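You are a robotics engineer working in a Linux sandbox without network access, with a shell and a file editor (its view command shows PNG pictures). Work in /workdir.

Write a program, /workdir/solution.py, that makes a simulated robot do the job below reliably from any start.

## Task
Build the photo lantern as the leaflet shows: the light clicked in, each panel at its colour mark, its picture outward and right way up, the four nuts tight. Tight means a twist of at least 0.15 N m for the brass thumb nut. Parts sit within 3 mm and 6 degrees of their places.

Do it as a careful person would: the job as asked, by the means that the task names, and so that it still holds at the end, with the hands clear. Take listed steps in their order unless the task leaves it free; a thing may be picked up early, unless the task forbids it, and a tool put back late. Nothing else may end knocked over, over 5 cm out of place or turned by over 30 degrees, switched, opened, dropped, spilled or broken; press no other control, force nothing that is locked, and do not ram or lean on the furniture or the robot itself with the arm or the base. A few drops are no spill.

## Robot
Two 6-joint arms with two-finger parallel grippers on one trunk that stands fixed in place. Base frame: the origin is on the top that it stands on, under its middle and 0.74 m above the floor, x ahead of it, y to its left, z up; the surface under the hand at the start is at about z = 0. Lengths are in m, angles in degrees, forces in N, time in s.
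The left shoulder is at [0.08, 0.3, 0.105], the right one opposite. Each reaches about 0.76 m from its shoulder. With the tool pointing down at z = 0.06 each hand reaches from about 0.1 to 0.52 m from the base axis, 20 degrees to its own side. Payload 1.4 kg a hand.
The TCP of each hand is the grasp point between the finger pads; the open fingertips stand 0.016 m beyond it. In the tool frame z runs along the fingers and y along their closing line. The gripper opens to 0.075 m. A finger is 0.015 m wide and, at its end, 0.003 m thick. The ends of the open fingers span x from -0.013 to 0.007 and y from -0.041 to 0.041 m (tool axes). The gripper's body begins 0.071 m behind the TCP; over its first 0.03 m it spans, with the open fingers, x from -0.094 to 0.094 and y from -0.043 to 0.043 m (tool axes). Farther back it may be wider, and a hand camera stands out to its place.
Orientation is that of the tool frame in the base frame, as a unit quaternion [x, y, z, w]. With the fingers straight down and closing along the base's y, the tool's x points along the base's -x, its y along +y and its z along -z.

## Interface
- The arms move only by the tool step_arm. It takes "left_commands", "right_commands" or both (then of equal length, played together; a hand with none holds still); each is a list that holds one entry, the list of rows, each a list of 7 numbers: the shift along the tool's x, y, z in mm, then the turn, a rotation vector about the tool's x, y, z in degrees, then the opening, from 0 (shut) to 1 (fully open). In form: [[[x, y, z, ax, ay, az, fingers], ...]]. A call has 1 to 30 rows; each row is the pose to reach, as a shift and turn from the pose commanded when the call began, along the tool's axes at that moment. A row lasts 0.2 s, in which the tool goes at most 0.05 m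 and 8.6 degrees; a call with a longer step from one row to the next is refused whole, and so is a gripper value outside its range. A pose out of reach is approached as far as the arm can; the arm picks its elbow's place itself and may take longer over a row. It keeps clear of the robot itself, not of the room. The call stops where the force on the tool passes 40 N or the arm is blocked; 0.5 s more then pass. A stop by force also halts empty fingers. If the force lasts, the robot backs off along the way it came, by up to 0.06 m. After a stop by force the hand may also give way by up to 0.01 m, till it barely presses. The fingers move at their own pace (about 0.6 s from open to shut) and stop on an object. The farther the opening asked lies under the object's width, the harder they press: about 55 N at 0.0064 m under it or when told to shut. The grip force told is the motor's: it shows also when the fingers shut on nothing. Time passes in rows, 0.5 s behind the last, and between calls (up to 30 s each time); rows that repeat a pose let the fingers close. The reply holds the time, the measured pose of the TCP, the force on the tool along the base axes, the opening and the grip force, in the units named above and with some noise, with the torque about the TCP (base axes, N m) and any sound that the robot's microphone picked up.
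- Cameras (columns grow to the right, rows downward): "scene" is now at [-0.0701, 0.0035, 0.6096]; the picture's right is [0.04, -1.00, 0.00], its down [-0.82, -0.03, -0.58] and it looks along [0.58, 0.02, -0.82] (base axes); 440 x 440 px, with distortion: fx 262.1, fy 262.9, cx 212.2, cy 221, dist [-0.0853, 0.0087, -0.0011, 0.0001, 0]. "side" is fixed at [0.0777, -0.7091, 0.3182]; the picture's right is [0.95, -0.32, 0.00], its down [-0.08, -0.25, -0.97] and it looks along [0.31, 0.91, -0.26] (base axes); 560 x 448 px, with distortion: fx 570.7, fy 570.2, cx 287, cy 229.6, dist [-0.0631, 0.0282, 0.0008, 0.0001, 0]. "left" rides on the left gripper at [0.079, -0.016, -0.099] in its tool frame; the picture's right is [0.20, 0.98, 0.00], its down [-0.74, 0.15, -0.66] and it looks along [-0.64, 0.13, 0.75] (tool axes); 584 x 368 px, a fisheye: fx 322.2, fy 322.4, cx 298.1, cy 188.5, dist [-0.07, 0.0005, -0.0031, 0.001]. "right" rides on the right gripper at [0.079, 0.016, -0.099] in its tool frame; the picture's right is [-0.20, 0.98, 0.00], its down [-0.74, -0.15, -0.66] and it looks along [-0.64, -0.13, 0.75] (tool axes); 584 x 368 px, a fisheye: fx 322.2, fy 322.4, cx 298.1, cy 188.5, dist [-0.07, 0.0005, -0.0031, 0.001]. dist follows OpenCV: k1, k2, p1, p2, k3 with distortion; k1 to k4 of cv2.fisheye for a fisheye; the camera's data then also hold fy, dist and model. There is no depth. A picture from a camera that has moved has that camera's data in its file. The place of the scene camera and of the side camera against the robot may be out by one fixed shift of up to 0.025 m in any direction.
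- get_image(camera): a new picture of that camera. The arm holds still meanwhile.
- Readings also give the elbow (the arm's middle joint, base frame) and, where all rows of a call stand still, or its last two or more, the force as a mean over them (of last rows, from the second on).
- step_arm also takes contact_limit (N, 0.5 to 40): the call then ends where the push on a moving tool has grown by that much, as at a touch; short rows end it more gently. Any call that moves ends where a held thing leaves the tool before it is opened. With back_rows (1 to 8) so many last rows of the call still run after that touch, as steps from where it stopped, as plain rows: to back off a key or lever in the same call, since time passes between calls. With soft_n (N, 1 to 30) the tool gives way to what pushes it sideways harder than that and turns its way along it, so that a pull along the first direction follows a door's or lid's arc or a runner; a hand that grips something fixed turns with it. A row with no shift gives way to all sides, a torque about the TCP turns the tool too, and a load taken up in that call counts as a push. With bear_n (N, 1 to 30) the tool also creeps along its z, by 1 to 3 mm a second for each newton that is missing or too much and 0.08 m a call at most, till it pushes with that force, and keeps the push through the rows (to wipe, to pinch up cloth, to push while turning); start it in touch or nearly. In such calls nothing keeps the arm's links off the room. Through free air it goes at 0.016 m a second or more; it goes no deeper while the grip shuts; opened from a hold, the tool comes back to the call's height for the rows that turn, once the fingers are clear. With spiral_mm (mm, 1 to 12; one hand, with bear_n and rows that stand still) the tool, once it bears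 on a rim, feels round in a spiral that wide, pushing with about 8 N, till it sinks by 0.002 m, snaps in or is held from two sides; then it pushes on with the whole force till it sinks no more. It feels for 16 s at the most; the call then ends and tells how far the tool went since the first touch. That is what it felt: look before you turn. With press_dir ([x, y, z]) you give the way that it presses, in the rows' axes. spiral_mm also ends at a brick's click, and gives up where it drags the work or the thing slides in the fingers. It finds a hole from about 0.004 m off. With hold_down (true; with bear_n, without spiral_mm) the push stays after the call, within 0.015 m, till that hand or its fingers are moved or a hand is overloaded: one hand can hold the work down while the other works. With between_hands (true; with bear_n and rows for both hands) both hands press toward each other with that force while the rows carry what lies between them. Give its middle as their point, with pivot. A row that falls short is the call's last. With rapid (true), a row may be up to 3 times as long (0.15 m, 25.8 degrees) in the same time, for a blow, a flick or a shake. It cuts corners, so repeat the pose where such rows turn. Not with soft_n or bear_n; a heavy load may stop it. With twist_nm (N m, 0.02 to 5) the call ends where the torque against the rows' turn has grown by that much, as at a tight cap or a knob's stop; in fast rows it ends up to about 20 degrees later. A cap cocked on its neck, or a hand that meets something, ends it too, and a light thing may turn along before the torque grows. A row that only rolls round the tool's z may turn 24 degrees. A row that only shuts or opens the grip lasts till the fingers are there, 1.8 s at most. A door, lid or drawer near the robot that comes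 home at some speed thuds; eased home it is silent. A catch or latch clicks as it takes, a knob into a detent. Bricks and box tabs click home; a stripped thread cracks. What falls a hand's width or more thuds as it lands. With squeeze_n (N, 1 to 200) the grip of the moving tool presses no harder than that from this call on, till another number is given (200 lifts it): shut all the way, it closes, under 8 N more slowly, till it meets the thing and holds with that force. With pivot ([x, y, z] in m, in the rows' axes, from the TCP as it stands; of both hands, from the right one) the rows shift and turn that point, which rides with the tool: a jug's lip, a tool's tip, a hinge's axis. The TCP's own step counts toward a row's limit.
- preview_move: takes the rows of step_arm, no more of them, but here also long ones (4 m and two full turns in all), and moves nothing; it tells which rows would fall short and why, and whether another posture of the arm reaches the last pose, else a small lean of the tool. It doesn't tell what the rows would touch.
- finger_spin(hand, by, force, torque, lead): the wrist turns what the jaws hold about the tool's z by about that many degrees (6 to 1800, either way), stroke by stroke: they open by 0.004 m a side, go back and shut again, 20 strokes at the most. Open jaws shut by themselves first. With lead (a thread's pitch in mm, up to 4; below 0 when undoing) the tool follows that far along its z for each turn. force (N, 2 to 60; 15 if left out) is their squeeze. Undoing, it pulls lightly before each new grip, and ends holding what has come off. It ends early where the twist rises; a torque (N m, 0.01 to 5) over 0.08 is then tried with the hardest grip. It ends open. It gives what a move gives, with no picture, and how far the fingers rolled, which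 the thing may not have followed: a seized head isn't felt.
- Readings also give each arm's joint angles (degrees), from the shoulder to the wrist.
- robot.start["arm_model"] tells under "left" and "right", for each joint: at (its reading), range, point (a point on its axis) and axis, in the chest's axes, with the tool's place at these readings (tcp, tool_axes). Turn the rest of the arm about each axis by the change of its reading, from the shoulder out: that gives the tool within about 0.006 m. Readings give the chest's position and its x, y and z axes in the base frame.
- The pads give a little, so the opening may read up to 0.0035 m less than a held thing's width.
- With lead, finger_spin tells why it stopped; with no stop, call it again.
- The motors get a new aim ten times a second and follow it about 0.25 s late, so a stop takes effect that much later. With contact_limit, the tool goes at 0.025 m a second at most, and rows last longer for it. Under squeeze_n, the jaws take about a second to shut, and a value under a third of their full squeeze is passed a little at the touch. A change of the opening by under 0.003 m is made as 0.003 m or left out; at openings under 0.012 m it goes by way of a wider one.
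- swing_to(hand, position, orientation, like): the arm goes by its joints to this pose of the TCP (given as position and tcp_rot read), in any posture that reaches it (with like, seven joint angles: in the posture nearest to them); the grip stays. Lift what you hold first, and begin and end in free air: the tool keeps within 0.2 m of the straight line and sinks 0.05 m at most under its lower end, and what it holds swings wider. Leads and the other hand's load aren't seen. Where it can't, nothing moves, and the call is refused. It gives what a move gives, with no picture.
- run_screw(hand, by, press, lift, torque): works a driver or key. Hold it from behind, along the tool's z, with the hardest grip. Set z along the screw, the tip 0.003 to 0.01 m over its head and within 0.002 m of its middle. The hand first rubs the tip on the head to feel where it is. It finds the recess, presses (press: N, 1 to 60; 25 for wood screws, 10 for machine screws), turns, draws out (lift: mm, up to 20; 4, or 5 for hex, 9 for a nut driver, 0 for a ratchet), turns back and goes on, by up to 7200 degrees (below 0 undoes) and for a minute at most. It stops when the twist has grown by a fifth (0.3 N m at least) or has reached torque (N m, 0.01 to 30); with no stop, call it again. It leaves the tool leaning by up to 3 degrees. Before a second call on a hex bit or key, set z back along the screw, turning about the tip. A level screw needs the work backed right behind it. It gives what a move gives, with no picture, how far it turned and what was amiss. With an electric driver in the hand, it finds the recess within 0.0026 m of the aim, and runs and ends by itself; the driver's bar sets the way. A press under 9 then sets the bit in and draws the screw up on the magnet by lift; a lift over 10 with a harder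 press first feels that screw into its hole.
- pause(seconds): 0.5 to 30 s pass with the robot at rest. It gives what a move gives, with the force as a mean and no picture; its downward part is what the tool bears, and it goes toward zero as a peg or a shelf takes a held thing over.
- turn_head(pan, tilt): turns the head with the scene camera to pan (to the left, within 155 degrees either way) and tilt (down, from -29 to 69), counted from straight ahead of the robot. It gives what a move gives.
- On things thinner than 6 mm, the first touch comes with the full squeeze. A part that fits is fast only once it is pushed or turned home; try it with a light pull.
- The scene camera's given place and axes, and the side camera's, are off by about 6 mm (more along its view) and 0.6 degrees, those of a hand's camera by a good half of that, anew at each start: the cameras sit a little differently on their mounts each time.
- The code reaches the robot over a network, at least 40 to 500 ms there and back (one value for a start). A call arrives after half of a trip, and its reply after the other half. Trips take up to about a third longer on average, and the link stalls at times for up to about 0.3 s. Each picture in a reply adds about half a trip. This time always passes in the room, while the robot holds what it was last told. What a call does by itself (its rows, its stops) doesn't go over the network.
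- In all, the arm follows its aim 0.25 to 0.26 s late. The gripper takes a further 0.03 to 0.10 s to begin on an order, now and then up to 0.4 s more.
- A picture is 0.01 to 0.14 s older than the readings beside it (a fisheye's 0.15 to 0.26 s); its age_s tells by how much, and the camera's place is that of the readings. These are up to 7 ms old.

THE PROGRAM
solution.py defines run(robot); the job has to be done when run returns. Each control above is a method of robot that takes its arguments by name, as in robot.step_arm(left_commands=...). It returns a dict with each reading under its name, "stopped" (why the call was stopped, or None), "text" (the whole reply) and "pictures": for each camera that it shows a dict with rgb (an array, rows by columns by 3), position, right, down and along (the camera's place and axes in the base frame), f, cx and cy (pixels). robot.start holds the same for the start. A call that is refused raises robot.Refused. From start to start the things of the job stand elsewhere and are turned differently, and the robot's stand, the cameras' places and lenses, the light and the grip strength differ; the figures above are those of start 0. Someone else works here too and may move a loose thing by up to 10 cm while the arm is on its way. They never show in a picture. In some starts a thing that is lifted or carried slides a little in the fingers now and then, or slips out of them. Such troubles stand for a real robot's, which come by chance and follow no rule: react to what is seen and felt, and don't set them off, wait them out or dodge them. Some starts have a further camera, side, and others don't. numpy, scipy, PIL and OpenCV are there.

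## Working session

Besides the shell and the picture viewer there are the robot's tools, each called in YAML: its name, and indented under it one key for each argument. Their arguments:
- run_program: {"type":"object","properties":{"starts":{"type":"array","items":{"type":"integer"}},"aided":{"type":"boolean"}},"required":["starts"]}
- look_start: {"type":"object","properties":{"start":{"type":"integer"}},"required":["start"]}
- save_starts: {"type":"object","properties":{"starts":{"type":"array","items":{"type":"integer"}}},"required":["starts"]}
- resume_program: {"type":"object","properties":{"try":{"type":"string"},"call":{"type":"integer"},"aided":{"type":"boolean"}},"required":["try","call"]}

Start 0 reads:
time: 0.0
left_position: [0.3977, 0.2965, 0.1247]
left_tcp_rot: [-0.001, 1.0, -0.005, 0.007]
left_contact_force: [0.7, -0.6, 0.7]
left_ft_torque: [-0.02, 0.02, -0.01]
left_opening: 0.0751
left_gripper_force: 0.0
left_joint angles: [0.3, 23.9, 0.0, 75.6, 79.7, 89.4, 0.4]
left_elbow: [0.1871, 0.299, 0.3459]
right_position: [0.397, -0.2963, 0.1218]
right_tcp_rot: [0.0, 1.0, 0.004, -0.012]
right_contact_force: [0.4, 0.2, 0.0]
right_ft_torque: [0.0, -0.01, -0.01]
right_opening: 0.0751
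right_gripper_force: 0.0
right_joint angles: [0.4, 25.9, 0.0, 73.7, 81.8, 89.6, 0.4]
right_elbow: [0.1952, -0.2993, 0.3431]
chest position: [-0.0, -0.0002, 0.1051]
chest axes: [[1.0, 0.0, 0.0], [0.0, 1.0, 0.0], [0.0, 0.0, 1.0]]
head pan, tilt: [2.2, 54.9]
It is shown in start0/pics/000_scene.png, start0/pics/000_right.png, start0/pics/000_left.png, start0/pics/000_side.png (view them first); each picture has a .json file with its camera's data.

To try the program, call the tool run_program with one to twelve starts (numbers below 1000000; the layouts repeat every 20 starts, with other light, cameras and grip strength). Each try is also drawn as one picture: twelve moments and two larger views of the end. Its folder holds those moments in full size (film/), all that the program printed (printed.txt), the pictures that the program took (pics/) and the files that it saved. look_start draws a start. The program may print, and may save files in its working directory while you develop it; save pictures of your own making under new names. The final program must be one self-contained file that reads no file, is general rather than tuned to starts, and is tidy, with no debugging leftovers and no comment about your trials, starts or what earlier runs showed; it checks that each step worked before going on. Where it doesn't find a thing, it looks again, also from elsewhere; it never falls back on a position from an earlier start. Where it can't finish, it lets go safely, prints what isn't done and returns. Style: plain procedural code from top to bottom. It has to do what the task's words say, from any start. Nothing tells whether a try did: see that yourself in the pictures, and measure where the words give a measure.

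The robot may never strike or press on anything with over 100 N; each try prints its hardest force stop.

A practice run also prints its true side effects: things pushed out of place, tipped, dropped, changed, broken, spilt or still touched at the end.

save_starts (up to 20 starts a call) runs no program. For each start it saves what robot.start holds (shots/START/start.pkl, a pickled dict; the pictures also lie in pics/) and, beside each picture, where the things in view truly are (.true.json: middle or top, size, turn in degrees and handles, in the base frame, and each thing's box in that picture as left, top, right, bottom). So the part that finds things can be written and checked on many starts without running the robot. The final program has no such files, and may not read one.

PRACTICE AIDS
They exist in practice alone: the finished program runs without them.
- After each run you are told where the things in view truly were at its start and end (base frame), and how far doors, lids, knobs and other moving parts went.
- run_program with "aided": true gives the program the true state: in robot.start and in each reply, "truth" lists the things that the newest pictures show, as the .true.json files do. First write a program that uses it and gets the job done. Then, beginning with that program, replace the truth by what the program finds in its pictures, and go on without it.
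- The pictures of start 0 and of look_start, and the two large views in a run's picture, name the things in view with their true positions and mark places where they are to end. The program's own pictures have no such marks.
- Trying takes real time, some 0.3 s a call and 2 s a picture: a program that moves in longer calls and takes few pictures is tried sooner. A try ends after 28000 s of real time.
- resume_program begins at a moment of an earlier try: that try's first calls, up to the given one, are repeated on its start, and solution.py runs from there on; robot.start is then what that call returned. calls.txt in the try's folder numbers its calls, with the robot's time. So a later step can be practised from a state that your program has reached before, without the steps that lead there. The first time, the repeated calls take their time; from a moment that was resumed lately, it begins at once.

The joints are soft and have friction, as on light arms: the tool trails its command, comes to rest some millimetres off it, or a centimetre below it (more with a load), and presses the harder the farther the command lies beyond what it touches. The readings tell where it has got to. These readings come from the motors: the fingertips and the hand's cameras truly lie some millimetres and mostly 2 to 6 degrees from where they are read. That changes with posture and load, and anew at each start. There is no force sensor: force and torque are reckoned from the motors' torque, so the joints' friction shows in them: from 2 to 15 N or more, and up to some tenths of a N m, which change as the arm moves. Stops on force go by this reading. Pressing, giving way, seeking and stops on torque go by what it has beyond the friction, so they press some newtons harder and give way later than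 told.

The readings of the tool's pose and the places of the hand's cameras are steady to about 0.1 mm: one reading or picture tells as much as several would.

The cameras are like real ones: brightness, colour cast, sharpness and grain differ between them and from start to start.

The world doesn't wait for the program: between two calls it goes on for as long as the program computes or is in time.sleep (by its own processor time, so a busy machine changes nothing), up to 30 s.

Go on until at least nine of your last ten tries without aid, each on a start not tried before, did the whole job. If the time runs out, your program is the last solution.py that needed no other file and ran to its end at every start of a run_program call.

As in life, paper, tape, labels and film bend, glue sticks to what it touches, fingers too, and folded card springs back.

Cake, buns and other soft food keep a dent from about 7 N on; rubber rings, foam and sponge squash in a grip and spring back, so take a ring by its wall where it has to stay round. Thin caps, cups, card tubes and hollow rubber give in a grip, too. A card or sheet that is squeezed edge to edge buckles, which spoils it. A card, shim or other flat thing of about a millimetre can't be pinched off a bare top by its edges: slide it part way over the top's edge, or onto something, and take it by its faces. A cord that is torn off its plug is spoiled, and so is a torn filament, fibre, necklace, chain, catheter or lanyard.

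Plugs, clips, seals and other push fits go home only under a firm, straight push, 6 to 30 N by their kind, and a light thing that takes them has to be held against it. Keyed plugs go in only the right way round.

```bash
cd /workdir; ls -laR . | head -60; nproc; free -g; python3 -c "import cv2, numpy, scipy; print(cv2.__version__, numpy.__version__, scipy.__version__)"; pip list 2>/dev/null
```

```text
.:
total 16
drwxr-xr-x  4 agent agent 4096 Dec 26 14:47 .
drwxr-xr-x 22 root  root  4096 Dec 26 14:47 ..
drwxr-xr-x  2 agent agent 4096 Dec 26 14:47 pics
drwxr-xr-x  3 agent agent 4096 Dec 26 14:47 start0

./pics:
total 8
drwxr-xr-x 2 agent agent 4096 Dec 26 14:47 .
drwxr-xr-x 4 agent agent 4096 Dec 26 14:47 ..

./start0:
total 12
drwxr-xr-x 3 agent agent 4096 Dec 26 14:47 .
drwxr-xr-x 4 agent agent 4096 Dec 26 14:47 ..
drwxr-xr-x 2 agent agent 4096 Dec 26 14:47 pics

./start0/pics:
total 1304
drwxr-xr-x 2 agent agent   4096 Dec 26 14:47 .
drwxr-xr-x 3 agent agent   4096 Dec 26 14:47 ..
-rw-r--r-- 1 agent agent    272 Jan  1  1970 000_left.json
-rw-r--r-- 1 agent agent 280473 Jan  1  1970 000_left.png
-rw-r--r-- 1 agent agent    271 Jan  1  1970 000_right.json
-rw-r--r-- 1 agent agent 296753 Jan  1  1970 000_right.png
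-rw-r--r-- 1 agent agent    277 Jan  1  1970 000_scene.json
-rw-r--r-- 1 agent agent 283337 Jan  1  1970 000_scene.png
-rw-r--r-- 1 agent agent    277 Jan  1  1970 000_side.json
-rw-r--r-- 1 agent agent 438678 Jan  1  1970 000_side.png
2
               total        used        free      shared  buff/cache   available
Mem:               3           0           3           0           0           3
Swap:              0           0           0
4.12.0 2.3.5 1.16.1
```

View /workdir/start0/pics/000_scene.png

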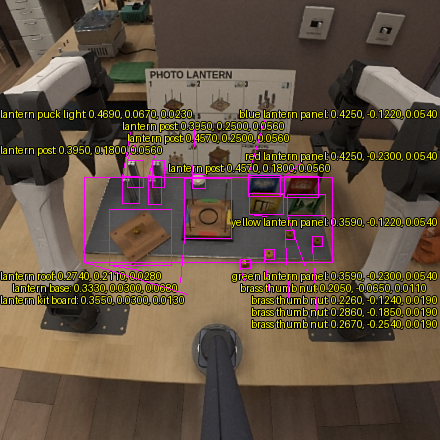

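View /workdir/start0/pics/000_right.png

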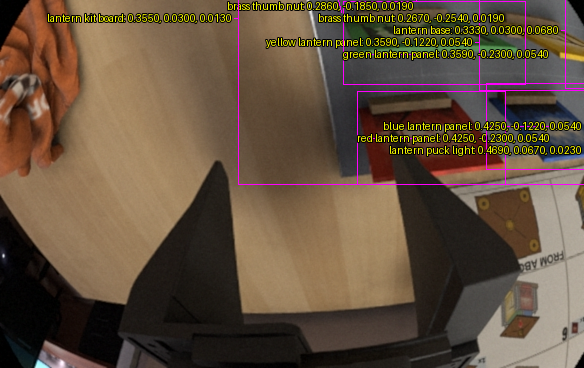

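View /workdir/start0/pics/000_left.png

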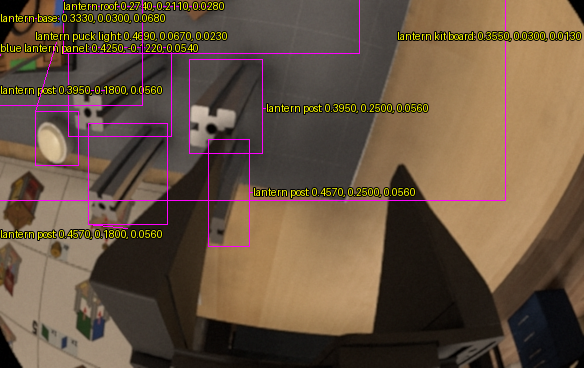

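View /workdir/start0/pics/000_side.png

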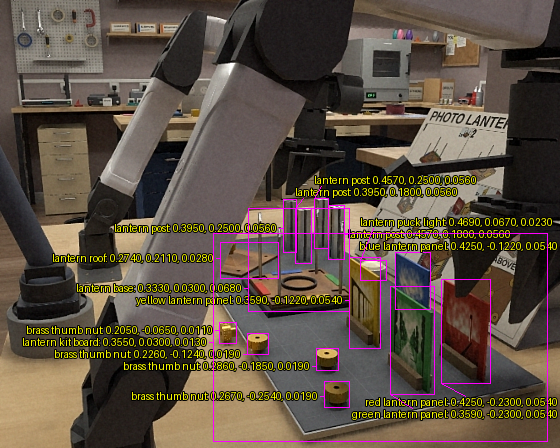

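save_starts:
  starts: [0,1,2,3,4,5,6,7,8,9]

```text
shots/0: start.pkl, pics/000_scene.true.json, pics/000_right.true.json, pics/000_left.true.json, pics/000_side.true.json
shots/1: start.pkl, pics/000_scene.true.json, pics/000_right.true.json, pics/000_left.true.json, pics/000_side.true.json
shots/2: start.pkl, pics/000_scene.true.json, pics/000_right.true.json, pics/000_left.true.json, pics/000_side.true.json
shots/3: start.pkl, pics/000_scene.true.json, pics/000_right.true.json, pics/000_left.true.json, pics/000_side.true.json
shots/4: start.pkl, pics/000_scene.true.json, pics/000_right.true.json, pics/000_left.true.json, pics/000_side.true.json
shots/5: start.pkl, pics/000_scene.true.json, pics/000_right.true.json, pics/000_left.true.json, pics/000_side.true.json
shots/6: start.pkl, pics/000_scene.true.json, pics/000_right.true.json, pics/000_left.true.json, pics/000_side.true.json
shots/7: start.pkl, pics/000_scene.true.json, pics/000_right.true.json, pics/000_left.true.json, pics/000_side.true.json
shots/8: start.pkl, pics/000_scene.true.json, pics/000_right.true.json, pics/000_left.true.json, pics/000_side.true.json
shots/9: start.pkl, pics/000_scene.true.json, pics/000_right.true.json, pics/000_left.true.json, pics/000_side.true.json
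```

```bash
cd /workdir; cat start0/pics/*.json; ls -R shots | head -40; which gcc g++ cc; python3 --version; python3 -c "import matplotlib; print(matplotlib.__version__)"; python3 -c "import torch"; python3 -c "import sklearn"; python3 -c "import mujoco"; df -h /workdir
```

```text
{"position": [0.3178, 0.2805, 0.2231], "right": [-0.2049, 0.9787, -0.012], "down": [0.7289, 0.1608, 0.6654], "along": [0.6532, 0.1276, -0.7463], "f": 322.2, "cx": 298.1, "cy": 188.5, "fy": 322.4, "dist": [-0.07, 0.0005, -0.0031, 0.001], "model": "fisheye", "age_s": 0.244}{"position": [0.32, -0.2797, 0.2237], "right": [0.202, 0.9794, 0.0029], "down": [0.7543, -0.1574, 0.6374], "along": [0.6246, -0.1265, -0.7706], "f": 322.2, "cx": 298.1, "cy": 188.5, "fy": 322.4, "dist": [-0.07, 0.0005, -0.0031, 0.001], "model": "fisheye", "age_s": 0.189}{"position": [-0.0701, 0.0035, 0.6096], "right": [0.0382, -0.9993, 0.0], "down": [-0.8172, -0.0313, -0.5755], "along": [0.5751, 0.022, -0.8178], "f": 262.1, "cx": 212.2, "cy": 221.0, "fy": 262.9, "dist": [-0.0853, 0.0087, -0.0011, 0.0001, 0], "model": "radial", "age_s": 0.078}{"position": [0.0777, -0.7091, 0.3182], "right": [0.9469, -0.3214, 0.0], "down": [-0.0834, -0.2456, -0.9658], "along": [0.3104, 0.9145, -0.2594], "f": 570.7, "cx": 287.0, "cy": 229.6, "fy": 570.2, "dist": [-0.0631, 0.0282, 0.0008, 0.0001, 0], "model": "radial", "age_s": 0.077}shots:
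0
1
2
3
4
5
6
7
8
9

shots/0:
pics
start.pkl

shots/0/pics:
000_left.json
000_left.png
000_left.true.json
000_right.json
000_right.png
000_right.true.json
000_scene.json
000_scene.png
000_scene.true.json
000_side.json
000_side.png
000_side.true.json

shots/1:
pics
start.pkl

shots/1/pics:
000_left.json
000_left.png
000_left.true.json
000_right.json
000_right.png
Python 3.13.15
Filesystem      Size  Used Avail Use% Mounted on
/dev/vda        252G  1.4G   80G   2% /which: no gcc in (/usr/local/sbin:/usr/local/bin:/usr/sbin:/usr/bin:/sbin:/bin)
which: no g++ in (/usr/local/sbin:/usr/local/bin:/usr/sbin:/usr/bin:/sbin:/bin)
which: no cc in (/usr/local/sbin:/usr/local/bin:/usr/sbin:/usr/bin:/sbin:/bin)
Traceback (most recent call last):
  File "<string>", line 1, in <module>
    import matplotlib; print(matplotlib.__version__)
    ^^^^^^^^^^^^^^^^^
ModuleNotFoundError: No module named 'matplotlib'
Traceback (most recent call last):
  File "<string>", line 1, in <module>
    import torch
ModuleNotFoundError: No module named 'torch'
Traceback (most recent call last):
  File "<string>", line 1, in <module>
    import sklearn
ModuleNotFoundError: No module named 'sklearn'
```

```bash
cd /workdir; cat shots/0/pics/000_scene.true.json; echo; python3 -c "
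import pickle
s=pickle.load(open('shots/0/start.pkl','rb'))
for k,v in s.items():
    if k=='pictures':
        for c,p in v.items(): print(c,{a:(b if a!='rgb' else b.shape) for a,b in p.items()})
    else: print(k,':',v)
"
```

```text
{"time_s": 0.0, "things": [{"name": "lantern post", "centre": [0.457, 0.18, 0.056], "size": [0.02, 0.02, 0.091], "yaw": -90.0, "tilt": 0, "foot_top_z": [0.01, 0.101], "box": [152, 160, 164, 187]}, {"name": "red lantern panel", "centre": [0.425, -0.23, 0.054], "size": [0.077, 0.003, 0.088], "yaw": -90.0, "tilt": 2, "foot_top_z": [0.01, 0.098], "box": [284, 176, 318, 197]}, {"name": "lantern post", "centre": [0.395, 0.18, 0.056], "size": [0.02, 0.02, 0.091], "yaw": -90.0, "tilt": 0, "foot_top_z": [0.01, 0.101], "box": [148, 176, 161, 204]}, {"name": "yellow lantern panel", "centre": [0.359, -0.122, 0.054], "size": [0.077, 0.003, 0.088], "yaw": -90.0, "tilt": 2, "foot_top_z": [0.01, 0.098], "box": [249, 193, 283, 214]}, {"name": "lantern post", "centre": [0.457, 0.25, 0.056], "size": [0.02, 0.02, 0.091], "yaw": -90.0, "tilt": 0, "foot_top_z": [0.01, 0.101], "box": [127, 160, 143, 187]}, {"name": "green lantern panel", "centre": [0.359, -0.23, 0.054], "size": [0.077, 0.003, 0.088], "yaw": -90.0, "tilt": 2, "foot_top_z": [0.01, 0.098], "box": [287, 194, 325, 215]}, {"name": "lantern post", "centre": [0.395, 0.25, 0.056], "size": [0.02, 0.02, 0.091], "yaw": -90.0, "tilt": 0, "foot_top_z": [0.01, 0.101], "box": [122, 176, 139, 203]}, {"name": "blue lantern panel", "centre": [0.425, -0.122, 0.054], "size": [0.077, 0.003, 0.088], "yaw": -90.0, "tilt": 2, "foot_top_z": [0.01, 0.098], "box": [248, 175, 280, 196]}, {"name": "lantern roof", "centre": [0.274, 0.211, 0.028], "size": [0.12, 0.12, 0.036], "yaw": -46.0, "tilt": 0, "foot_top_z": [0.01, 0.046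], "box": [109, 209, 171, 265]}, {"name": "lantern puck light", "centre": [0.469, 0.067, 0.023], "size": [0.044, 0.044, 0.025], "yaw": -5.0, "tilt": 0, "foot_top_z": [0.01, 0.035], "box": [192, 174, 205, 188]}, {"name": "brass thumb nut", "centre": [0.205, -0.065, 0.011], "size": [0.023, 0.023, 0.017], "yaw": 93.0, "tilt": 90, "foot_top_z": [-0.004, 0.026], "box": [240, 259, 250, 268]}, {"name": "brass thumb nut", "centre": [0.226, -0.124, 0.019], "size": [0.023, 0.023, 0.017], "yaw": -26.0, "tilt": 0, "foot_top_z": [0.01, 0.027], "box": [264, 249, 274, 259]}, {"name": "brass thumb nut", "centre": [0.286, -0.185, 0.019], "size": [0.023, 0.023, 0.017], "yaw": 178.0, "tilt": 0, "foot_top_z": [0.01, 0.027], "box": [285, 230, 294, 239]}, {"name": "brass thumb nut", "centre": [0.267, -0.254, 0.019], "size": [0.023, 0.023, 0.017], "yaw": -90.0, "tilt": 0, "foot_top_z": [0.01, 0.027], "box": [312, 236, 322, 246]}, {"name": "lantern base", "centre": [0.333, 0.03, 0.068], "size": [0.12, 0.12, 0.116], "yaw": -90.0, "tilt": 0, "foot_top_z": [0.01, 0.126], "box": [184, 178, 231, 238]}, {"name": "lantern kit board", "centre": [0.355, 0.03, 0.013], "size": [0.64, 0.27, 0.026], "yaw": -90.0, "tilt": 0, "foot_top_z": [0.0, 0.026], "box": [84, 177, 332, 262]}]}
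stopped : None
text : time: 0.0
left_position: [0.3977, 0.2965, 0.1247]
left_tcp_rot: [-0.001, 1.0, -0.005, 0.007]
left_contact_force: [0.7, -0.6, 0.7]
left_ft_torque: [-0.02, 0.02, -0.01]
left_opening: 0.0751
left_gripper_force: 0.0
left_joint angles: [0.3, 23.9, 0.0, 75.6, 79.7, 89.4, 0.4]
left_elbow: [0.1871, 0.299, 0.3459]
right_position: [0.397, -0.2963, 0.1218]
right_tcp_rot: [0.0, 1.0, 0.004, -0.012]
right_contact_force: [0.4, 0.2, 0.0]
right_ft_torque: [0.0, -0.01, -0.01]
right_opening: 0.0751
right_gripper_force: 0.0
right_joint angles: [0.4, 25.9, 0.0, 73.7, 81.8, 89.6, 0.4]
right_elbow: [0.1952, -0.2993, 0.3431]
chest position: [-0.0, -0.0002, 0.1051]
chest axes: [[1.0, 0.0, 0.0], [0.0, 1.0, 0.0], [0.0, 0.0, 1.0]]
head pan, tilt: [2.2, 54.9]
time : 0.0
left_position : [0.3977, 0.2965, 0.1247]
left_tcp_rot : [-0.001, 1.0, -0.005, 0.007]
left_contact_force : [0.7, -0.6, 0.7]
left_ft_torque : [-0.02, 0.02, -0.01]
left_opening : 0.0751
left_gripper_force : 0.0
left_joint angles : [0.3, 23.9, 0.0, 75.6, 79.7, 89.4, 0.4]
left_elbow : [0.1871, 0.299, 0.3459]
right_position : [0.397, -0.2963, 0.1218]
right_tcp_rot : [0.0, 1.0, 0.004, -0.012]
right_contact_force : [0.4, 0.2, 0.0]
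right_ft_torque : [0.0, -0.01, -0.01]
right_opening : 0.0751
right_gripper_force : 0.0
right_joint angles : [0.4, 25.9, 0.0, 73.7, 81.8, 89.6, 0.4]
right_elbow : [0.1952, -0.2993, 0.3431]
chest position : [-0.0, -0.0002, 0.1051]
chest axes : [[1.0, 0.0, 0.0], [0.0, 1.0, 0.0], [0.0, 0.0, 1.0]]
head pan, tilt : [2.2, 54.9]
scene {'position': array([-0.0701,  0.0035,  0.6096]), 'right': array([ 0.0382, -0.9993,  0.    ]), 'down': array([-0.8172, -0.0313, -0.5755]), 'along': array([ 0.5751,  0.022 , -0.8178]), 'f': 262.1, 'cx': 212.2, 'cy': 221.0, 'fy': 262.9, 'dist': array([-0.0853,  0.0087, -0.0011,  0.0001,  0.    ]), 'model': 'radial', 'age_s': 0.078, 'rgb': (440, 440, 3)}
right {'position': array([ 0.32  , -0.2797,  0.2237]), 'right': array([0.202 , 0.9794, 0.0029]), 'down': array([ 0.7543, -0.1574,  0.6374]), 'along': array([ 0.6246, -0.1265, -0.7706]), 'f': 322.2, 'cx': 298.1, 'cy': 188.5, 'fy': 322.4, 'dist': array([-0.07  ,  0.0005, -0.0031,  0.001 ]), 'model': 'fisheye', 'age_s': 0.189, 'rgb': (368, 584, 3)}
left {'position': array([0.3178, 0.2805, 0.2231]), 'right': array([-0.2049,  0.9787, -0.012 ]), 'down': array([0.7289, 0.1608, 0.6654]), 'along': array([ 0.6532,  0.1276, -0.7463]), 'f': 322.2, 'cx': 298.1, 'cy': 188.5, 'fy': 322.4, 'dist': array([-0.07  ,  0.0005, -0.0031,  0.001 ]), 'model': 'fisheye', 'age_s': 0.244, 'rgb': (368, 584, 3)}
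side {'position': array([ 0.0777, -0.7091,  0.3182]), 'right': array([ 0.9469, -0.3214,  0.    ]), 'down': array([-0.0834, -0.2456, -0.9658]), 'along': array([ 0.3104,  0.9145, -0.2594]), 'f': 570.7, 'cx': 287.0, 'cy': 229.6, 'fy': 570.2, 'dist': array([-0.0631,  0.0282,  0.0008,  0.0001,  0.    ]), 'model': 'radial', 'age_s': 0.077, 'rgb': (448, 560, 3)}
arm_model : {'left': {'at': [0.28, 23.87, 0.0, 75.58, 79.75, 89.42, 0.36], 'range': [[-148.0, 173.0], [-88.0, 118.0], [0.0, 0.0], [2.0, 175.0], [-88.0, 88.0], [2.0, 178.0], [-118.0, 118.0]], 'point': [[0.06, 0.3, -0.0409], [0.08, 0.2999, 0.0], [0.08, 0.2999, 0.0], [0.1868, 0.2994, 0.2415], [0.4384, 0.2981, 0.2604], [0.4789, 0.298, 0.187], [0.4399, 0.2978, 0.1511]], 'axis': [[0.0, 0.0, -1.0], [0.0048, 1.0, 0.0], [0.0, 0.0, 0.0], [0.0048, 1.0, 0.0], [0.0048, 1.0, 0.0], [0.9999, -0.0048, 0.014], [-0.0139, 0.0102, 0.9999]], 'slides': [False, False, False, False, False, False, False], 'tcp': [0.3977, 0.2964, 0.0195], 'tool_axes': [[-0.9999, -0.0014, -0.0139], [-0.0012, 0.9999, -0.0102], [0.0139, -0.0102, -0.9999]]}, 'right': {'at': [0.36, 25.87, 0.0, 73.7, 81.81, 89.58, 0.35], 'range': [[-148.0, 173.0], [-88.0, 118.0], [0.0, 0.0], [2.0, 175.0], [-88.0, 88.0], [2.0, 178.0], [-118.0, 118.0]], 'point': [[0.06, -0.3, -0.0409], [0.08, -0.2998, 0.0], [0.08, -0.2998, 0.0], [0.1952, -0.2991, 0.2376], [0.4467, -0.2975, 0.256], [0.4844, -0.2973, 0.1811], [0.4441, -0.2973, 0.1468]], 'axis': [[0.0, 0.0, 1.0], [-0.0063, 1.0, 0.0], [0.0, 0.0, 0.0], [-0.0063, 1.0, 0.0], [-0.0063, 1.0, 0.0], [-0.9997, -0.0063, 0.024], [-0.024, 0.0071, -0.9997]], 'slides': [False, False, False, False, False, False, False], 'tcp': [0.397, -0.2964, 0.0169], 'tool_axes': [[-0.9997, -0.0001, 0.024], [0.0, 1.0, 0.0071], [-0.024, 0.0071, -0.9997]]}}
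```

save_starts:
  starts: [10,11,12,13,14,15,16,17,18,19]

```text
shots/10: start.pkl, pics/000_scene.true.json, pics/000_right.true.json, pics/000_left.true.json, pics/000_side.true.json
shots/11: start.pkl, pics/000_scene.true.json, pics/000_right.true.json, pics/000_left.true.json, pics/000_side.true.json
shots/12: start.pkl, pics/000_scene.true.json, pics/000_right.true.json, pics/000_left.true.json, pics/000_side.true.json
shots/13: start.pkl, pics/000_scene.true.json, pics/000_right.true.json, pics/000_left.true.json, pics/000_side.true.json
shots/14: start.pkl, pics/000_scene.true.json, pics/000_right.true.json, pics/000_left.true.json, pics/000_side.true.json
shots/15: start.pkl, pics/000_scene.true.json, pics/000_right.true.json, pics/000_left.true.json, pics/000_side.true.json
shots/16: start.pkl, pics/000_scene.true.json, pics/000_right.true.json, pics/000_left.true.json, pics/000_side.true.json
shots/17: start.pkl, pics/000_scene.true.json, pics/000_right.true.json, pics/000_left.true.json, pics/000_side.true.json
shots/18: start.pkl, pics/000_scene.true.json, pics/000_right.true.json, pics/000_left.true.json, pics/000_side.true.json
shots/19: start.pkl, pics/000_scene.true.json, pics/000_right.true.json, pics/000_left.true.json, pics/000_side.true.json
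```

```bash
cd /workdir; mkdir -p view; cat > tools_dump.py <<'E'
import json,pickle,numpy as np,cv2,glob
ims=[]
for s in range(20):
    t=json.load(open(f'shots/{s}/pics/000_scene.true.json'))['things']
    st=pickle.load(open(f'shots/{s}/start.pkl','rb'))
    print('start',s,list(st['pictures']),st['left_position'],st['right_position'],st['head pan, tilt'], st['pictures']['scene']['position'], st['pictures']['scene']['f'],st['pictures']['scene']['rgb'].shape,st['pictures']['left']['f'],st['pictures']['left']['rgb'].shape)
    if s<4:
      for o in sorted(t,key=lambda o:o['name']): print('   ',o['name'],o['centre'],o['size'],o['yaw'],o['tilt'])
    im=st['pictures']['scene']['rgb']
    ims.append(cv2.resize(im,(440,440))[:,:,::-1])
for k in range(2):
    a=ims[k*10:k*10+10]+[ims[0]*0]*2
    cv2.imwrite(f'view/scenes{k}.png',np.vstack([np.hstack(a[i*4:i*4+4]) for i in range(3)]))
E
python3 tools_dump.py
```

```text
start 0 ['scene', 'right', 'left', 'side'] [0.3977, 0.2965, 0.1247] [0.397, -0.2963, 0.1218] [2.2, 54.9] [-0.0701  0.0035  0.6096] 262.1 (440, 440, 3) 322.2 (368, 584, 3)
    blue lantern panel [0.425, -0.122, 0.054] [0.077, 0.003, 0.088] -90.0 2
    brass thumb nut [0.205, -0.065, 0.011] [0.023, 0.023, 0.017] 93.0 90
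    brass thumb nut [0.226, -0.124, 0.019] [0.023, 0.023, 0.017] -26.0 0
    brass thumb nut [0.286, -0.185, 0.019] [0.023, 0.023, 0.017] 178.0 0
    brass thumb nut [0.267, -0.254, 0.019] [0.023, 0.023, 0.017] -90.0 0
    green lantern panel [0.359, -0.23, 0.054] [0.077, 0.003, 0.088] -90.0 2
    lantern base [0.333, 0.03, 0.068] [0.12, 0.12, 0.116] -90.0 0
    lantern kit board [0.355, 0.03, 0.013] [0.64, 0.27, 0.026] -90.0 0
    lantern post [0.457, 0.18, 0.056] [0.02, 0.02, 0.091] -90.0 0
    lantern post [0.395, 0.18, 0.056] [0.02, 0.02, 0.091] -90.0 0
    lantern post [0.457, 0.25, 0.056] [0.02, 0.02, 0.091] -90.0 0
    lantern post [0.395, 0.25, 0.056] [0.02, 0.02, 0.091] -90.0 0
    lantern puck light [0.469, 0.067, 0.023] [0.044, 0.044, 0.025] -5.0 0
    lantern roof [0.274, 0.211, 0.028] [0.12, 0.12, 0.036] -46.0 0
    red lantern panel [0.425, -0.23, 0.054] [0.077, 0.003, 0.088] -90.0 2
    yellow lantern panel [0.359, -0.122, 0.054] [0.077, 0.003, 0.088] -90.0 2
start 1 ['scene', 'right', 'left', 'side'] [0.3974, 0.2956, 0.1236] [0.3986, -0.2971, 0.1218] [8.3, 61.1] [-0.0806  0.0115  0.6002] 264.0 (440, 440, 3) 322.2 (368, 584, 3)
    blue lantern panel [0.375, -0.122, 0.054] [0.077, 0.003, 0.088] -90.0 2
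    brass thumb nut [0.232, -0.075, 0.019] [0.023, 0.023, 0.017] 100.0 0
    brass thumb nut [0.209, -0.173, 0.019] [0.023, 0.023, 0.017] 111.0 0
    brass thumb nut [0.129, -0.197, 0.009] [0.023, 0.023, 0.017] 71.0 0
    brass thumb nut [0.217, -0.254, 0.019] [0.023, 0.023, 0.017] -90.0 0
    green lantern panel [0.309, -0.23, 0.054] [0.077, 0.003, 0.088] -90.0 2
    lantern base [0.283, 0.03, 0.068] [0.12, 0.12, 0.116] -90.0 0
    lantern kit board [0.305, 0.03, 0.013] [0.64, 0.27, 0.026] -90.0 0
    lantern post [0.407, 0.18, 0.056] [0.02, 0.02, 0.091] -90.0 0
    lantern post [0.345, 0.18, 0.056] [0.02, 0.02, 0.091] -90.0 0
    lantern post [0.407, 0.25, 0.056] [0.02, 0.02, 0.091] -90.0 0
    lantern post [0.345, 0.25, 0.056] [0.02, 0.02, 0.091] -90.0 0
    lantern puck light [0.393, -0.022, 0.023] [0.044, 0.044, 0.025] -101.0 0
    lantern roof [0.239, 0.308, 0.028] [0.12, 0.12, 0.036] -66.0 0
    red lantern panel [0.375, -0.23, 0.054] [0.077, 0.003, 0.088] -90.0 2
    yellow lantern panel [0.309, -0.122, 0.054] [0.077, 0.003, 0.088] -90.0 2
start 2 ['scene', 'right', 'left', 'side'] [0.3965, 0.2967, 0.1172] [0.3974, -0.2968, 0.1219] [10.6, 54.0] [-0.0702  0.0167  0.611 ] 244.7 (440, 440, 3) 322.2 (368, 584, 3)
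    blue lantern panel [0.425, -0.072, 0.054] [0.077, 0.003, 0.088] -90.0 2
    brass thumb nut [0.272, -0.008, 0.019] [0.023, 0.023, 0.017] -105.0 0
    brass thumb nut [0.228, -0.11, 0.019] [0.023, 0.023, 0.017] 38.0 0
    brass thumb nut [0.178, -0.151, 0.009] [0.023, 0.023, 0.017] -3.0 0
    brass thumb nut [0.267, -0.204, 0.019] [0.023, 0.023, 0.017] -90.0 0
    green lantern panel [0.359, -0.18, 0.054] [0.077, 0.003, 0.088] -90.0 2
    lantern base [0.333, 0.08, 0.068] [0.12, 0.12, 0.116] -90.0 0
    lantern kit board [0.355, 0.08, 0.013] [0.64, 0.27, 0.026] -90.0 0
    lantern post [0.457, 0.23, 0.056] [0.02, 0.02, 0.091] -90.0 0
    lantern post [0.395, 0.23, 0.056] [0.02, 0.02, 0.091] -90.0 0
    lantern post [0.457, 0.3, 0.056] [0.02, 0.02, 0.091] -90.0 0
    lantern post [0.395, 0.3, 0.056] [0.02, 0.02, 0.091] -90.0 0
    lantern puck light [0.436, 0.077, 0.023] [0.044, 0.044, 0.025] -170.0 0
    lantern roof [0.251, 0.352, 0.028] [0.12, 0.12, 0.036] 65.0 0
    red lantern panel [0.425, -0.18, 0.054] [0.077, 0.003, 0.088] -90.0 2
    yellow lantern panel [0.359, -0.072, 0.054] [0.077, 0.003, 0.088] -90.0 2
start 3 ['scene', 'right', 'left', 'side'] [0.3927, 0.2967, 0.1183] [0.3954, -0.2969, 0.1231] [6.9, 60.3] [-0.079   0.0098  0.6014] 265.6 (440, 440, 3) 322.2 (368, 584, 3)
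    blue lantern panel [0.375, -0.122, 0.054] [0.077, 0.003, 0.088] -90.0 2
    brass thumb nut [0.144, -0.063, 0.009] [0.023, 0.023, 0.017] 151.0 0
    brass thumb nut [0.236, -0.096, 0.019] [0.023, 0.023, 0.017] -47.0 0
    brass thumb nut [0.157, -0.208, 0.009] [0.023, 0.023, 0.017] -19.0 0
    brass thumb nut [0.217, -0.254, 0.019] [0.023, 0.023, 0.017] -90.0 0
    green lantern panel [0.309, -0.23, 0.054] [0.077, 0.003, 0.088] -90.0 2
    lantern base [0.283, 0.03, 0.068] [0.12, 0.12, 0.116] -90.0 0
    lantern post [0.407, 0.18, 0.056] [0.02, 0.02, 0.091] -90.0 0
    lantern post [0.345, 0.18, 0.056] [0.02, 0.02, 0.091] -90.0 0
    lantern post [0.407, 0.25, 0.056] [0.02, 0.02, 0.091] -90.0 0
    lantern post [0.345, 0.25, 0.056] [0.02, 0.02, 0.091] -90.0 0
    lantern puck light [0.41, 0.069, 0.023] [0.044, 0.044, 0.025] -14.0 0
    lantern roof [0.207, 0.263, 0.028] [0.12, 0.12, 0.036] -124.0 0
    photo lantern leaflet [0.564, -0.048, 0.133] [0.42, 0.193, 0.265] -91.0 0
    red lantern panel [0.375, -0.23, 0.054] [0.077, 0.003, 0.088] -90.0 2
    yellow lantern panel [0.309, -0.122, 0.054] [0.077, 0.003, 0.088] -90.0 2
start 4 ['scene', 'right', 'left', 'side'] [0.3969, 0.2969, 0.1252] [0.3954, -0.2969, 0.1276] [-6.2, 54.4] [-0.0699 -0.0097  0.6102] 271.7 (440, 440, 3) 322.2 (368, 584, 3)
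start 5 ['scene', 'right', 'left', 'side'] [0.3973, 0.2968, 0.1203] [0.3945, -0.2966, 0.1233] [11.4, 57.3] [-0.0754  0.0171  0.6058] 222.3 (440, 440, 3) 322.2 (368, 584, 3)
start 6 ['scene', 'right', 'left', 'side'] [0.3929, 0.297, 0.1179] [0.3963, -0.2963, 0.1217] [-2.2, 58.1] [-0.075  -0.0033  0.6047] 219.9 (440, 440, 3) 322.2 (368, 584, 3)
start 7 ['scene', 'right', 'left', 'side'] [0.3964, 0.2968, 0.1217] [0.3977, -0.2966, 0.1215] [5.1, 47.2] [-0.0599  0.0089  0.6223] 248.5 (440, 440, 3) 322.2 (368, 584, 3)
start 8 ['scene', 'right', 'left', 'side'] [0.3969, 0.2969, 0.1261] [0.394, -0.2968, 0.1264] [11.7, 62.0] [-0.0827  0.016   0.5991] 270.3 (440, 440, 3) 322.2 (368, 584, 3)
start 9 ['scene', 'right', 'left', 'side'] [0.3967, 0.297, 0.117] [0.3986, -0.297, 0.1218] [8.8, 57.2] [-0.0745  0.0132  0.6059] 244.8 (440, 440, 3) 322.2 (368, 584, 3)
start 10 ['scene', 'right', 'left', 'side'] [0.3965, 0.2968, 0.1198] [0.3935, -0.2968, 0.1253] [-1.0, 54.9] [-0.0701 -0.0016  0.6094] 251.1 (440, 440, 3) 322.2 (368, 584, 3)
start 11 ['scene', 'right', 'left', 'side'] [0.3966, 0.2967, 0.1164] [0.3965, -0.2966, 0.1217] [3.0, 54.0] [-0.0688  0.0048  0.611 ] 248.2 (440, 440, 3) 322.2 (368, 584, 3)
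start 12 ['scene', 'right', 'left', 'side'] [0.3973, 0.2963, 0.1167] [0.3969, -0.2969, 0.1219] [10.8, 58.7] [-0.0774  0.0157  0.6037] 224.3 (440, 440, 3) 322.2 (368, 584, 3)
start 13 ['scene', 'right', 'left', 'side'] [0.398, 0.2966, 0.1204] [0.3972, -0.2964, 0.1226] [1.8, 58.0] [-0.0747  0.0026  0.6048] 213.4 (440, 440, 3) 322.2 (368, 584, 3)
start 14 ['scene', 'right', 'left', 'side'] [0.3976, 0.297, 0.1193] [0.3965, -0.2966, 0.1219] [7.8, 62.1] [-0.0821  0.0106  0.599 ] 259.7 (440, 440, 3) 322.2 (368, 584, 3)
start 15 ['scene', 'right', 'left', 'side'] [0.3969, 0.2964, 0.1171] [0.3973, -0.2966, 0.1218] [-6.2, 58.9] [-0.0766 -0.009   0.6035] 213.3 (440, 440, 3) 322.2 (368, 584, 3)
start 16 ['scene', 'right', 'left', 'side'] [0.3973, 0.2968, 0.1092] [0.3966, -0.2968, 0.1217] [-8.1, 56.0] [-0.0726 -0.0125  0.6078] 238.2 (440, 440, 3) 322.2 (368, 584, 3)
start 17 ['scene', 'right', 'left', 'side'] [0.3942, 0.2968, 0.1232] [0.3939, -0.2975, 0.1262] [5.0, 52.8] [-0.0673  0.0082  0.6129] 222.7 (440, 440, 3) 322.2 (368, 584, 3)
start 18 ['scene', 'right', 'left', 'side'] [0.3967, 0.2968, 0.1174] [0.3952, -0.2964, 0.123] [2.5, 54.0] [-0.0688  0.004   0.611 ] 256.8 (440, 440, 3) 322.2 (368, 584, 3)
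start 19 ['scene', 'right', 'left', 'side'] [0.397, 0.2974, 0.1181] [0.3929, -0.2968, 0.1237] [-6.4, 56.6] [-0.0731 -0.0097  0.6069] 231.1 (440, 440, 3) 322.2 (368, 584, 3)
```

View /workdir/view/scenes0.png

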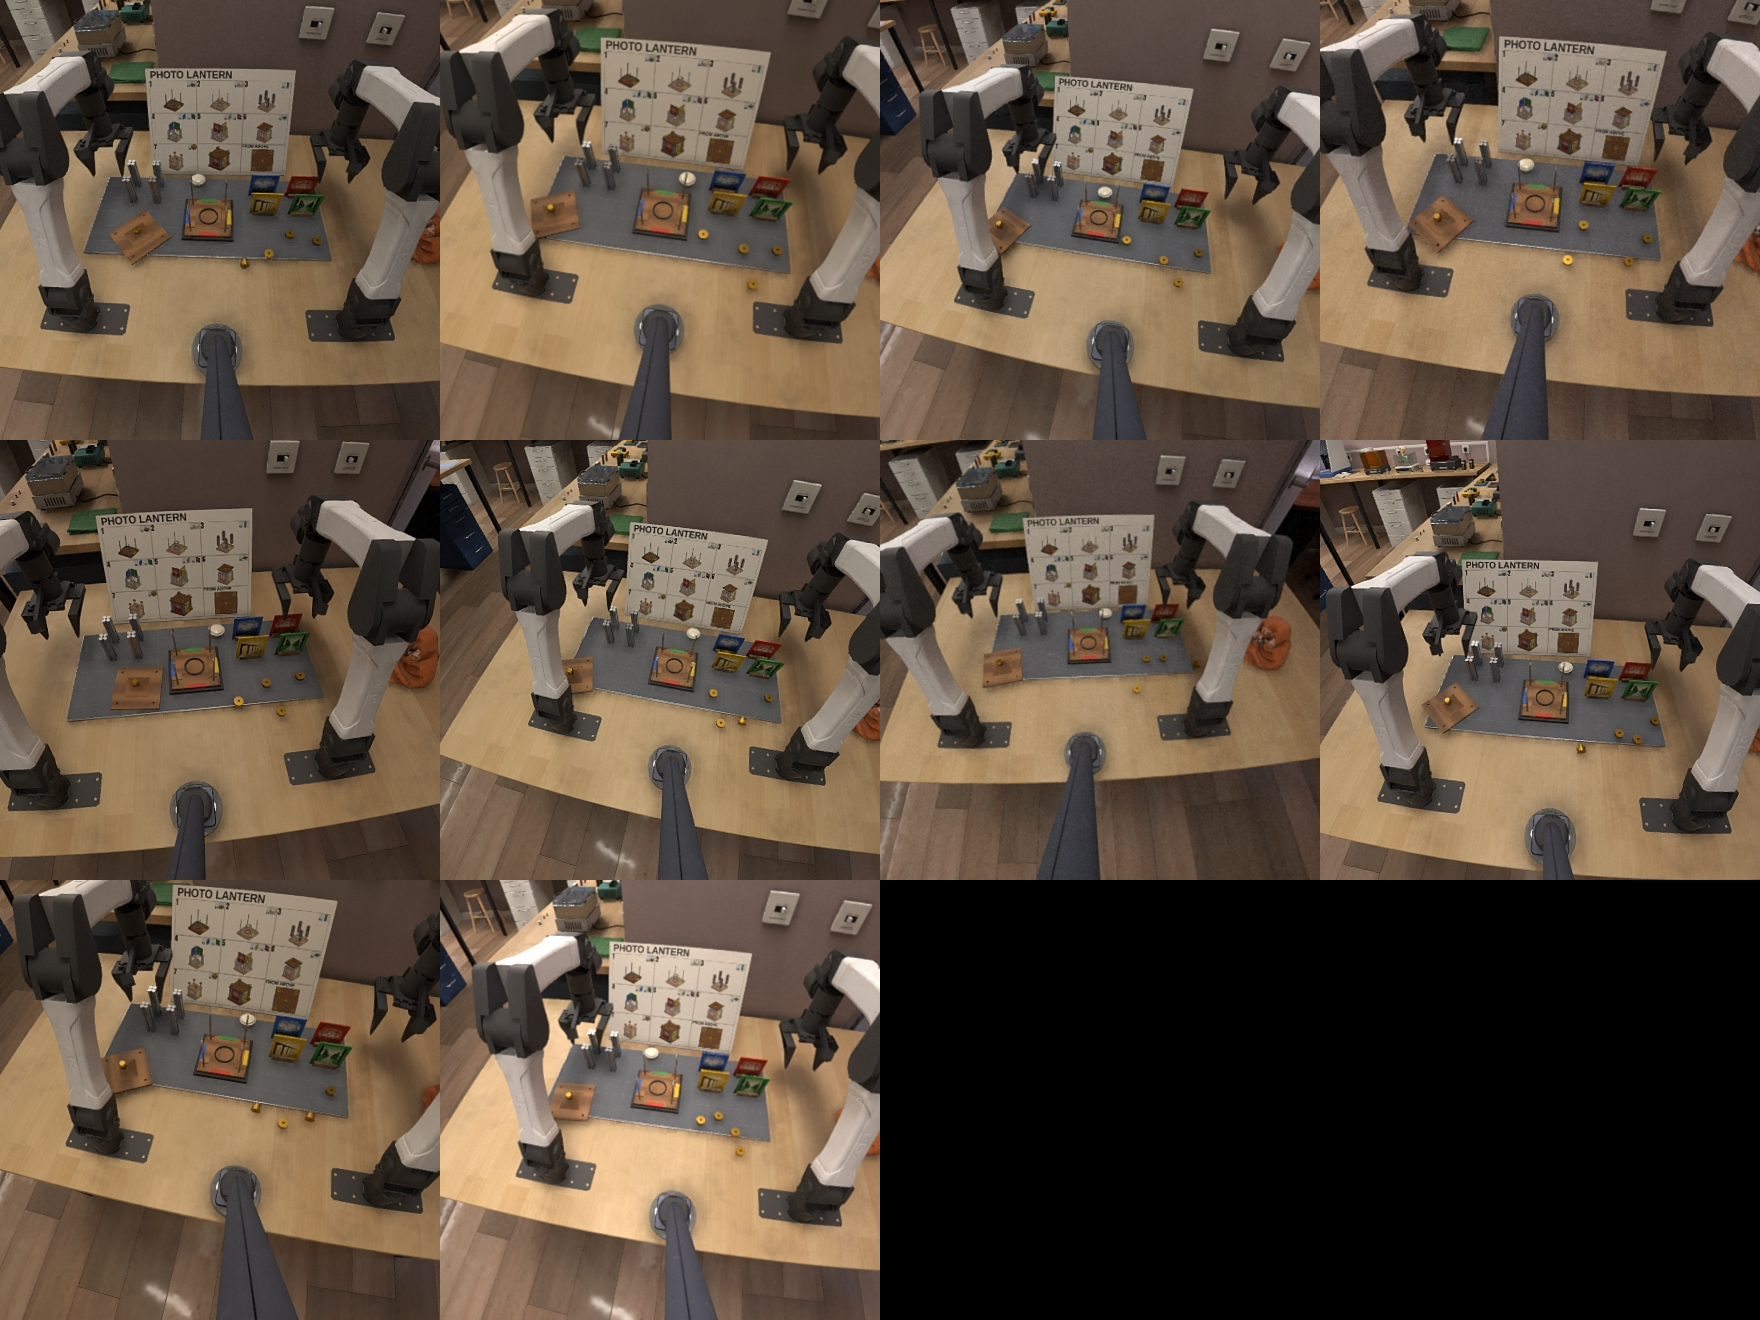

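```bash
cd /workdir; cat > tools_dump2.py <<'E'
import json,pickle,numpy as np,cv2,glob
for s in range(20):
    T={}
    for c in ['scene','left','right','side']:
        for o in json.load(open(f'shots/{s}/pics/000_{c}.true.json'))['things']:
            T[(o['name'],tuple(o['centre']))]=o
    t=list(T.values())
    b=[o for o in t if o['name']=='lantern base'][0]
    B=np.array(b['centre']);B[2]=0
    f=lambda o:f"({(o['centre'][0]-B[0])*1000:.0f},{(o['centre'][1]-B[1])*1000:.0f},{o['centre'][2]*1000:.0f}|{o['yaw']:.0f},{o['tilt']})"
    print(s,'base',b['centre'][:2],b['yaw'],'roof',*[f(o) for o in t if 'roof' in o['name']],'light',*[f(o) for o in t if 'puck' in o['name']],'nuts',*[f(o) for o in t if 'nut' in o['name']],'leaf',*[f(o) for o in t if 'leaf' in o['name']])
    if s in(0,7,13): print('     ',*[o['name'][:12]+f(o) for o in t if 'panel' in o['name'] or 'post' in o['name']], set(o['name'] for o in t))
E
python3 tools_dump2.py
```

```text
0 base [0.333, 0.03] -90.0 roof (-59,181,28|-46,0) light (136,37,23|-5,0) nuts (-128,-95,11|93,90) (-107,-154,19|-26,0) (-47,-215,19|178,0) (-66,-284,19|-90,0) leaf
      lantern post(124,150,56|-90,0) red lantern (92,-260,54|-90,2) lantern post(62,150,56|-90,0) yellow lante(26,-152,54|-90,2) lantern post(124,220,56|-90,0) green lanter(26,-260,54|-90,2) lantern post(62,220,56|-90,0) blue lantern(92,-152,54|-90,2) {'green lantern panel', 'brass thumb nut', 'yellow lantern panel', 'lantern base', 'lantern puck light', 'red lantern panel', 'lantern post', 'blue lantern panel', 'lantern kit board', 'lantern roof'}
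1 base [0.283, 0.03] -90.0 roof (-44,278,28|-66,0) light (110,-52,23|-101,0) nuts (-51,-105,19|100,0) (-74,-203,19|111,0) (-154,-227,9|71,0) (-66,-284,19|-90,0) leaf
2 base [0.333, 0.08] -90.0 roof (-82,272,28|65,0) light (103,-3,23|-170,0) nuts (-61,-88,19|-105,0) (-105,-190,19|38,0) (-155,-231,9|-3,0) (-66,-284,19|-90,0) leaf
3 base [0.283, 0.03] -90.0 roof (-76,233,28|-124,0) light (127,39,23|-14,0) nuts (-139,-93,9|151,0) (-47,-126,19|-47,0) (-126,-238,9|-19,0) (-66,-284,19|-90,0) leaf (281,-78,133|-91,0)
4 base [0.333, -0.02] -90.0 roof (-40,148,28|-95,0) light (119,-72,23|-6,0) nuts (-110,-98,19|-180,0) (-66,-176,19|-90,0) (-142,-198,9|80,0) (-55,-267,19|-70,0) leaf
5 base [0.283, 0.03] -90.0 roof (-87,295,28|110,0) light (138,-44,23|124,0) nuts (-66,-122,19|-90,0) (-145,-149,9|81,0) (-128,-208,11|-99,90) (-51,-281,19|46,0) leaf
6 base [0.333, -0.02] -90.0 roof (-68,270,28|100,0) light (128,-65,23|128,0) nuts (-161,-134,9|88,0) (-66,-176,19|-90,0) (-66,-230,19|-90,0) (-86,-337,11|-8,90) leaf
7 base [0.333, 0.03] -90.0 roof (-45,266,28|-131,0) light (119,-58,23|108,0) nuts (-134,-100,11|-83,90) (-92,-197,19|37,0) (-106,-242,19|-168,0) (-49,-299,19|-48,0) leaf (279,73,133|-88,0)
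      lantern post(124,150,56|-90,0) red lantern (92,-260,54|-90,2) lantern post(62,150,56|-90,0) yellow lante(26,-152,54|-90,2) lantern post(124,220,56|-90,0) green lanter(26,-260,54|-90,2) lantern post(62,220,56|-90,0) blue lantern(92,-152,54|-90,2) {'green lantern panel', 'brass thumb nut', 'yellow lantern panel', 'lantern base', 'lantern puck light', 'red lantern panel', 'photo lantern leaflet', 'lantern post', 'blue lantern panel', 'lantern roof'}
8 base [0.333, 0.08] -90.0 roof (-88,242,28|-153,0) light (134,-43,23|25,0) nuts (-129,-100,11|-98,90) (-159,-165,9|48,0) (-129,-228,11|-98,90) (-56,-272,19|149,0) leaf
9 base [0.333, 0.08] -90.0 roof (-73,241,28|94,0) light (135,40,23|-115,0) nuts (-86,-129,19|-25,0) (-66,-176,19|-90,0) (-108,-221,19|82,0) (-155,-236,9|82,0) leaf
10 base [0.333, -0.02] -90.0 roof (-96,195,28|68,0) light (108,23,23|-108,0) nuts (-45,-95,19|150,0) (-152,-165,9|-62,0) (-97,-193,19|-28,0) (-78,-277,19|-80,0) leaf
11 base [0.333, -0.02] -90.0 roof (-51,247,28|38,0) light (144,9,23|76,0) nuts (-102,-134,19|-32,0) (-159,-176,9|-73,0) (-102,-225,19|118,0) (-66,-284,19|-90,0) leaf
12 base [0.333, 0.08] -90.0 roof (-117,232,28|169,8) light (107,38,23|107,0) nuts (-126,-153,9|-62,0) (-66,-176,19|-90,0) (-99,-225,19|126,0) (-52,-253,19|-167,0) leaf
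13 base [0.283, 0.03] -90.0 roof (-73,164,28|-45,0) light (123,78,23|177,0) nuts (-130,-131,9|-103,0) (-66,-176,19|-90,0) (-51,-226,19|81,0) (-66,-284,19|-90,0) leaf (286,-107,133|-88,0)
      lantern post(124,150,56|-90,0) red lantern (92,-260,54|-90,2) lantern post(62,150,56|-90,0) yellow lante(26,-152,54|-90,2) lantern post(124,220,56|-90,0) green lanter(26,-260,54|-90,2) lantern post(62,220,56|-90,0) blue lantern(92,-152,54|-90,2) {'green lantern panel', 'brass thumb nut', 'yellow lantern panel', 'lantern base', 'lantern puck light', 'red lantern panel', 'photo lantern leaflet', 'lantern post', 'blue lantern panel', 'lantern roof'}
14 base [0.333, 0.03] -90.0 roof (-69,277,28|-52,0) light (101,9,23|-104,0) nuts (-58,-115,19|96,0) (-161,-144,9|37,0) (-60,-181,19|171,0) (-75,-274,19|-132,0) leaf
15 base [0.333, -0.02] -90.0 roof (-109,246,28|-179,0) light (135,27,23|25,0) nuts (-83,-94,19|-70,0) (-112,-146,19|-19,0) (-80,-240,19|31,0) (-91,-358,9|95,180) leaf
16 base [0.333, -0.02] -90.0 roof (-110,145,28|90,0) light (119,-67,23|-112,0) nuts (-135,-159,11|81,90) (-66,-176,19|-90,0) (-155,-218,9|-96,0) (-92,-304,19|-15,0) leaf
17 base [0.333, -0.02] -90.0 roof (-65,294,28|37,0) light (116,71,23|-2,0) nuts (-107,-154,19|14,0) (-66,-176,19|-90,0) (-147,-205,9|138,0) (-60,-305,19|116,0) leaf
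18 base [0.333, -0.02] -90.0 roof (-57,301,28|-95,0) light (117,-73,23|86,0) nuts (-124,-96,10|-134,10) (-129,-185,9|-25,0) (-66,-230,19|-90,0) (-66,-284,19|-90,0) leaf
19 base [0.333, -0.02] -90.0 roof (-46,170,28|1,0) light (119,32,23|28,0) nuts (-87,-97,19|-14,0) (-54,-142,19|20,0) (-108,-194,19|-169,0) (-82,-313,19|-59,0) leaf
```

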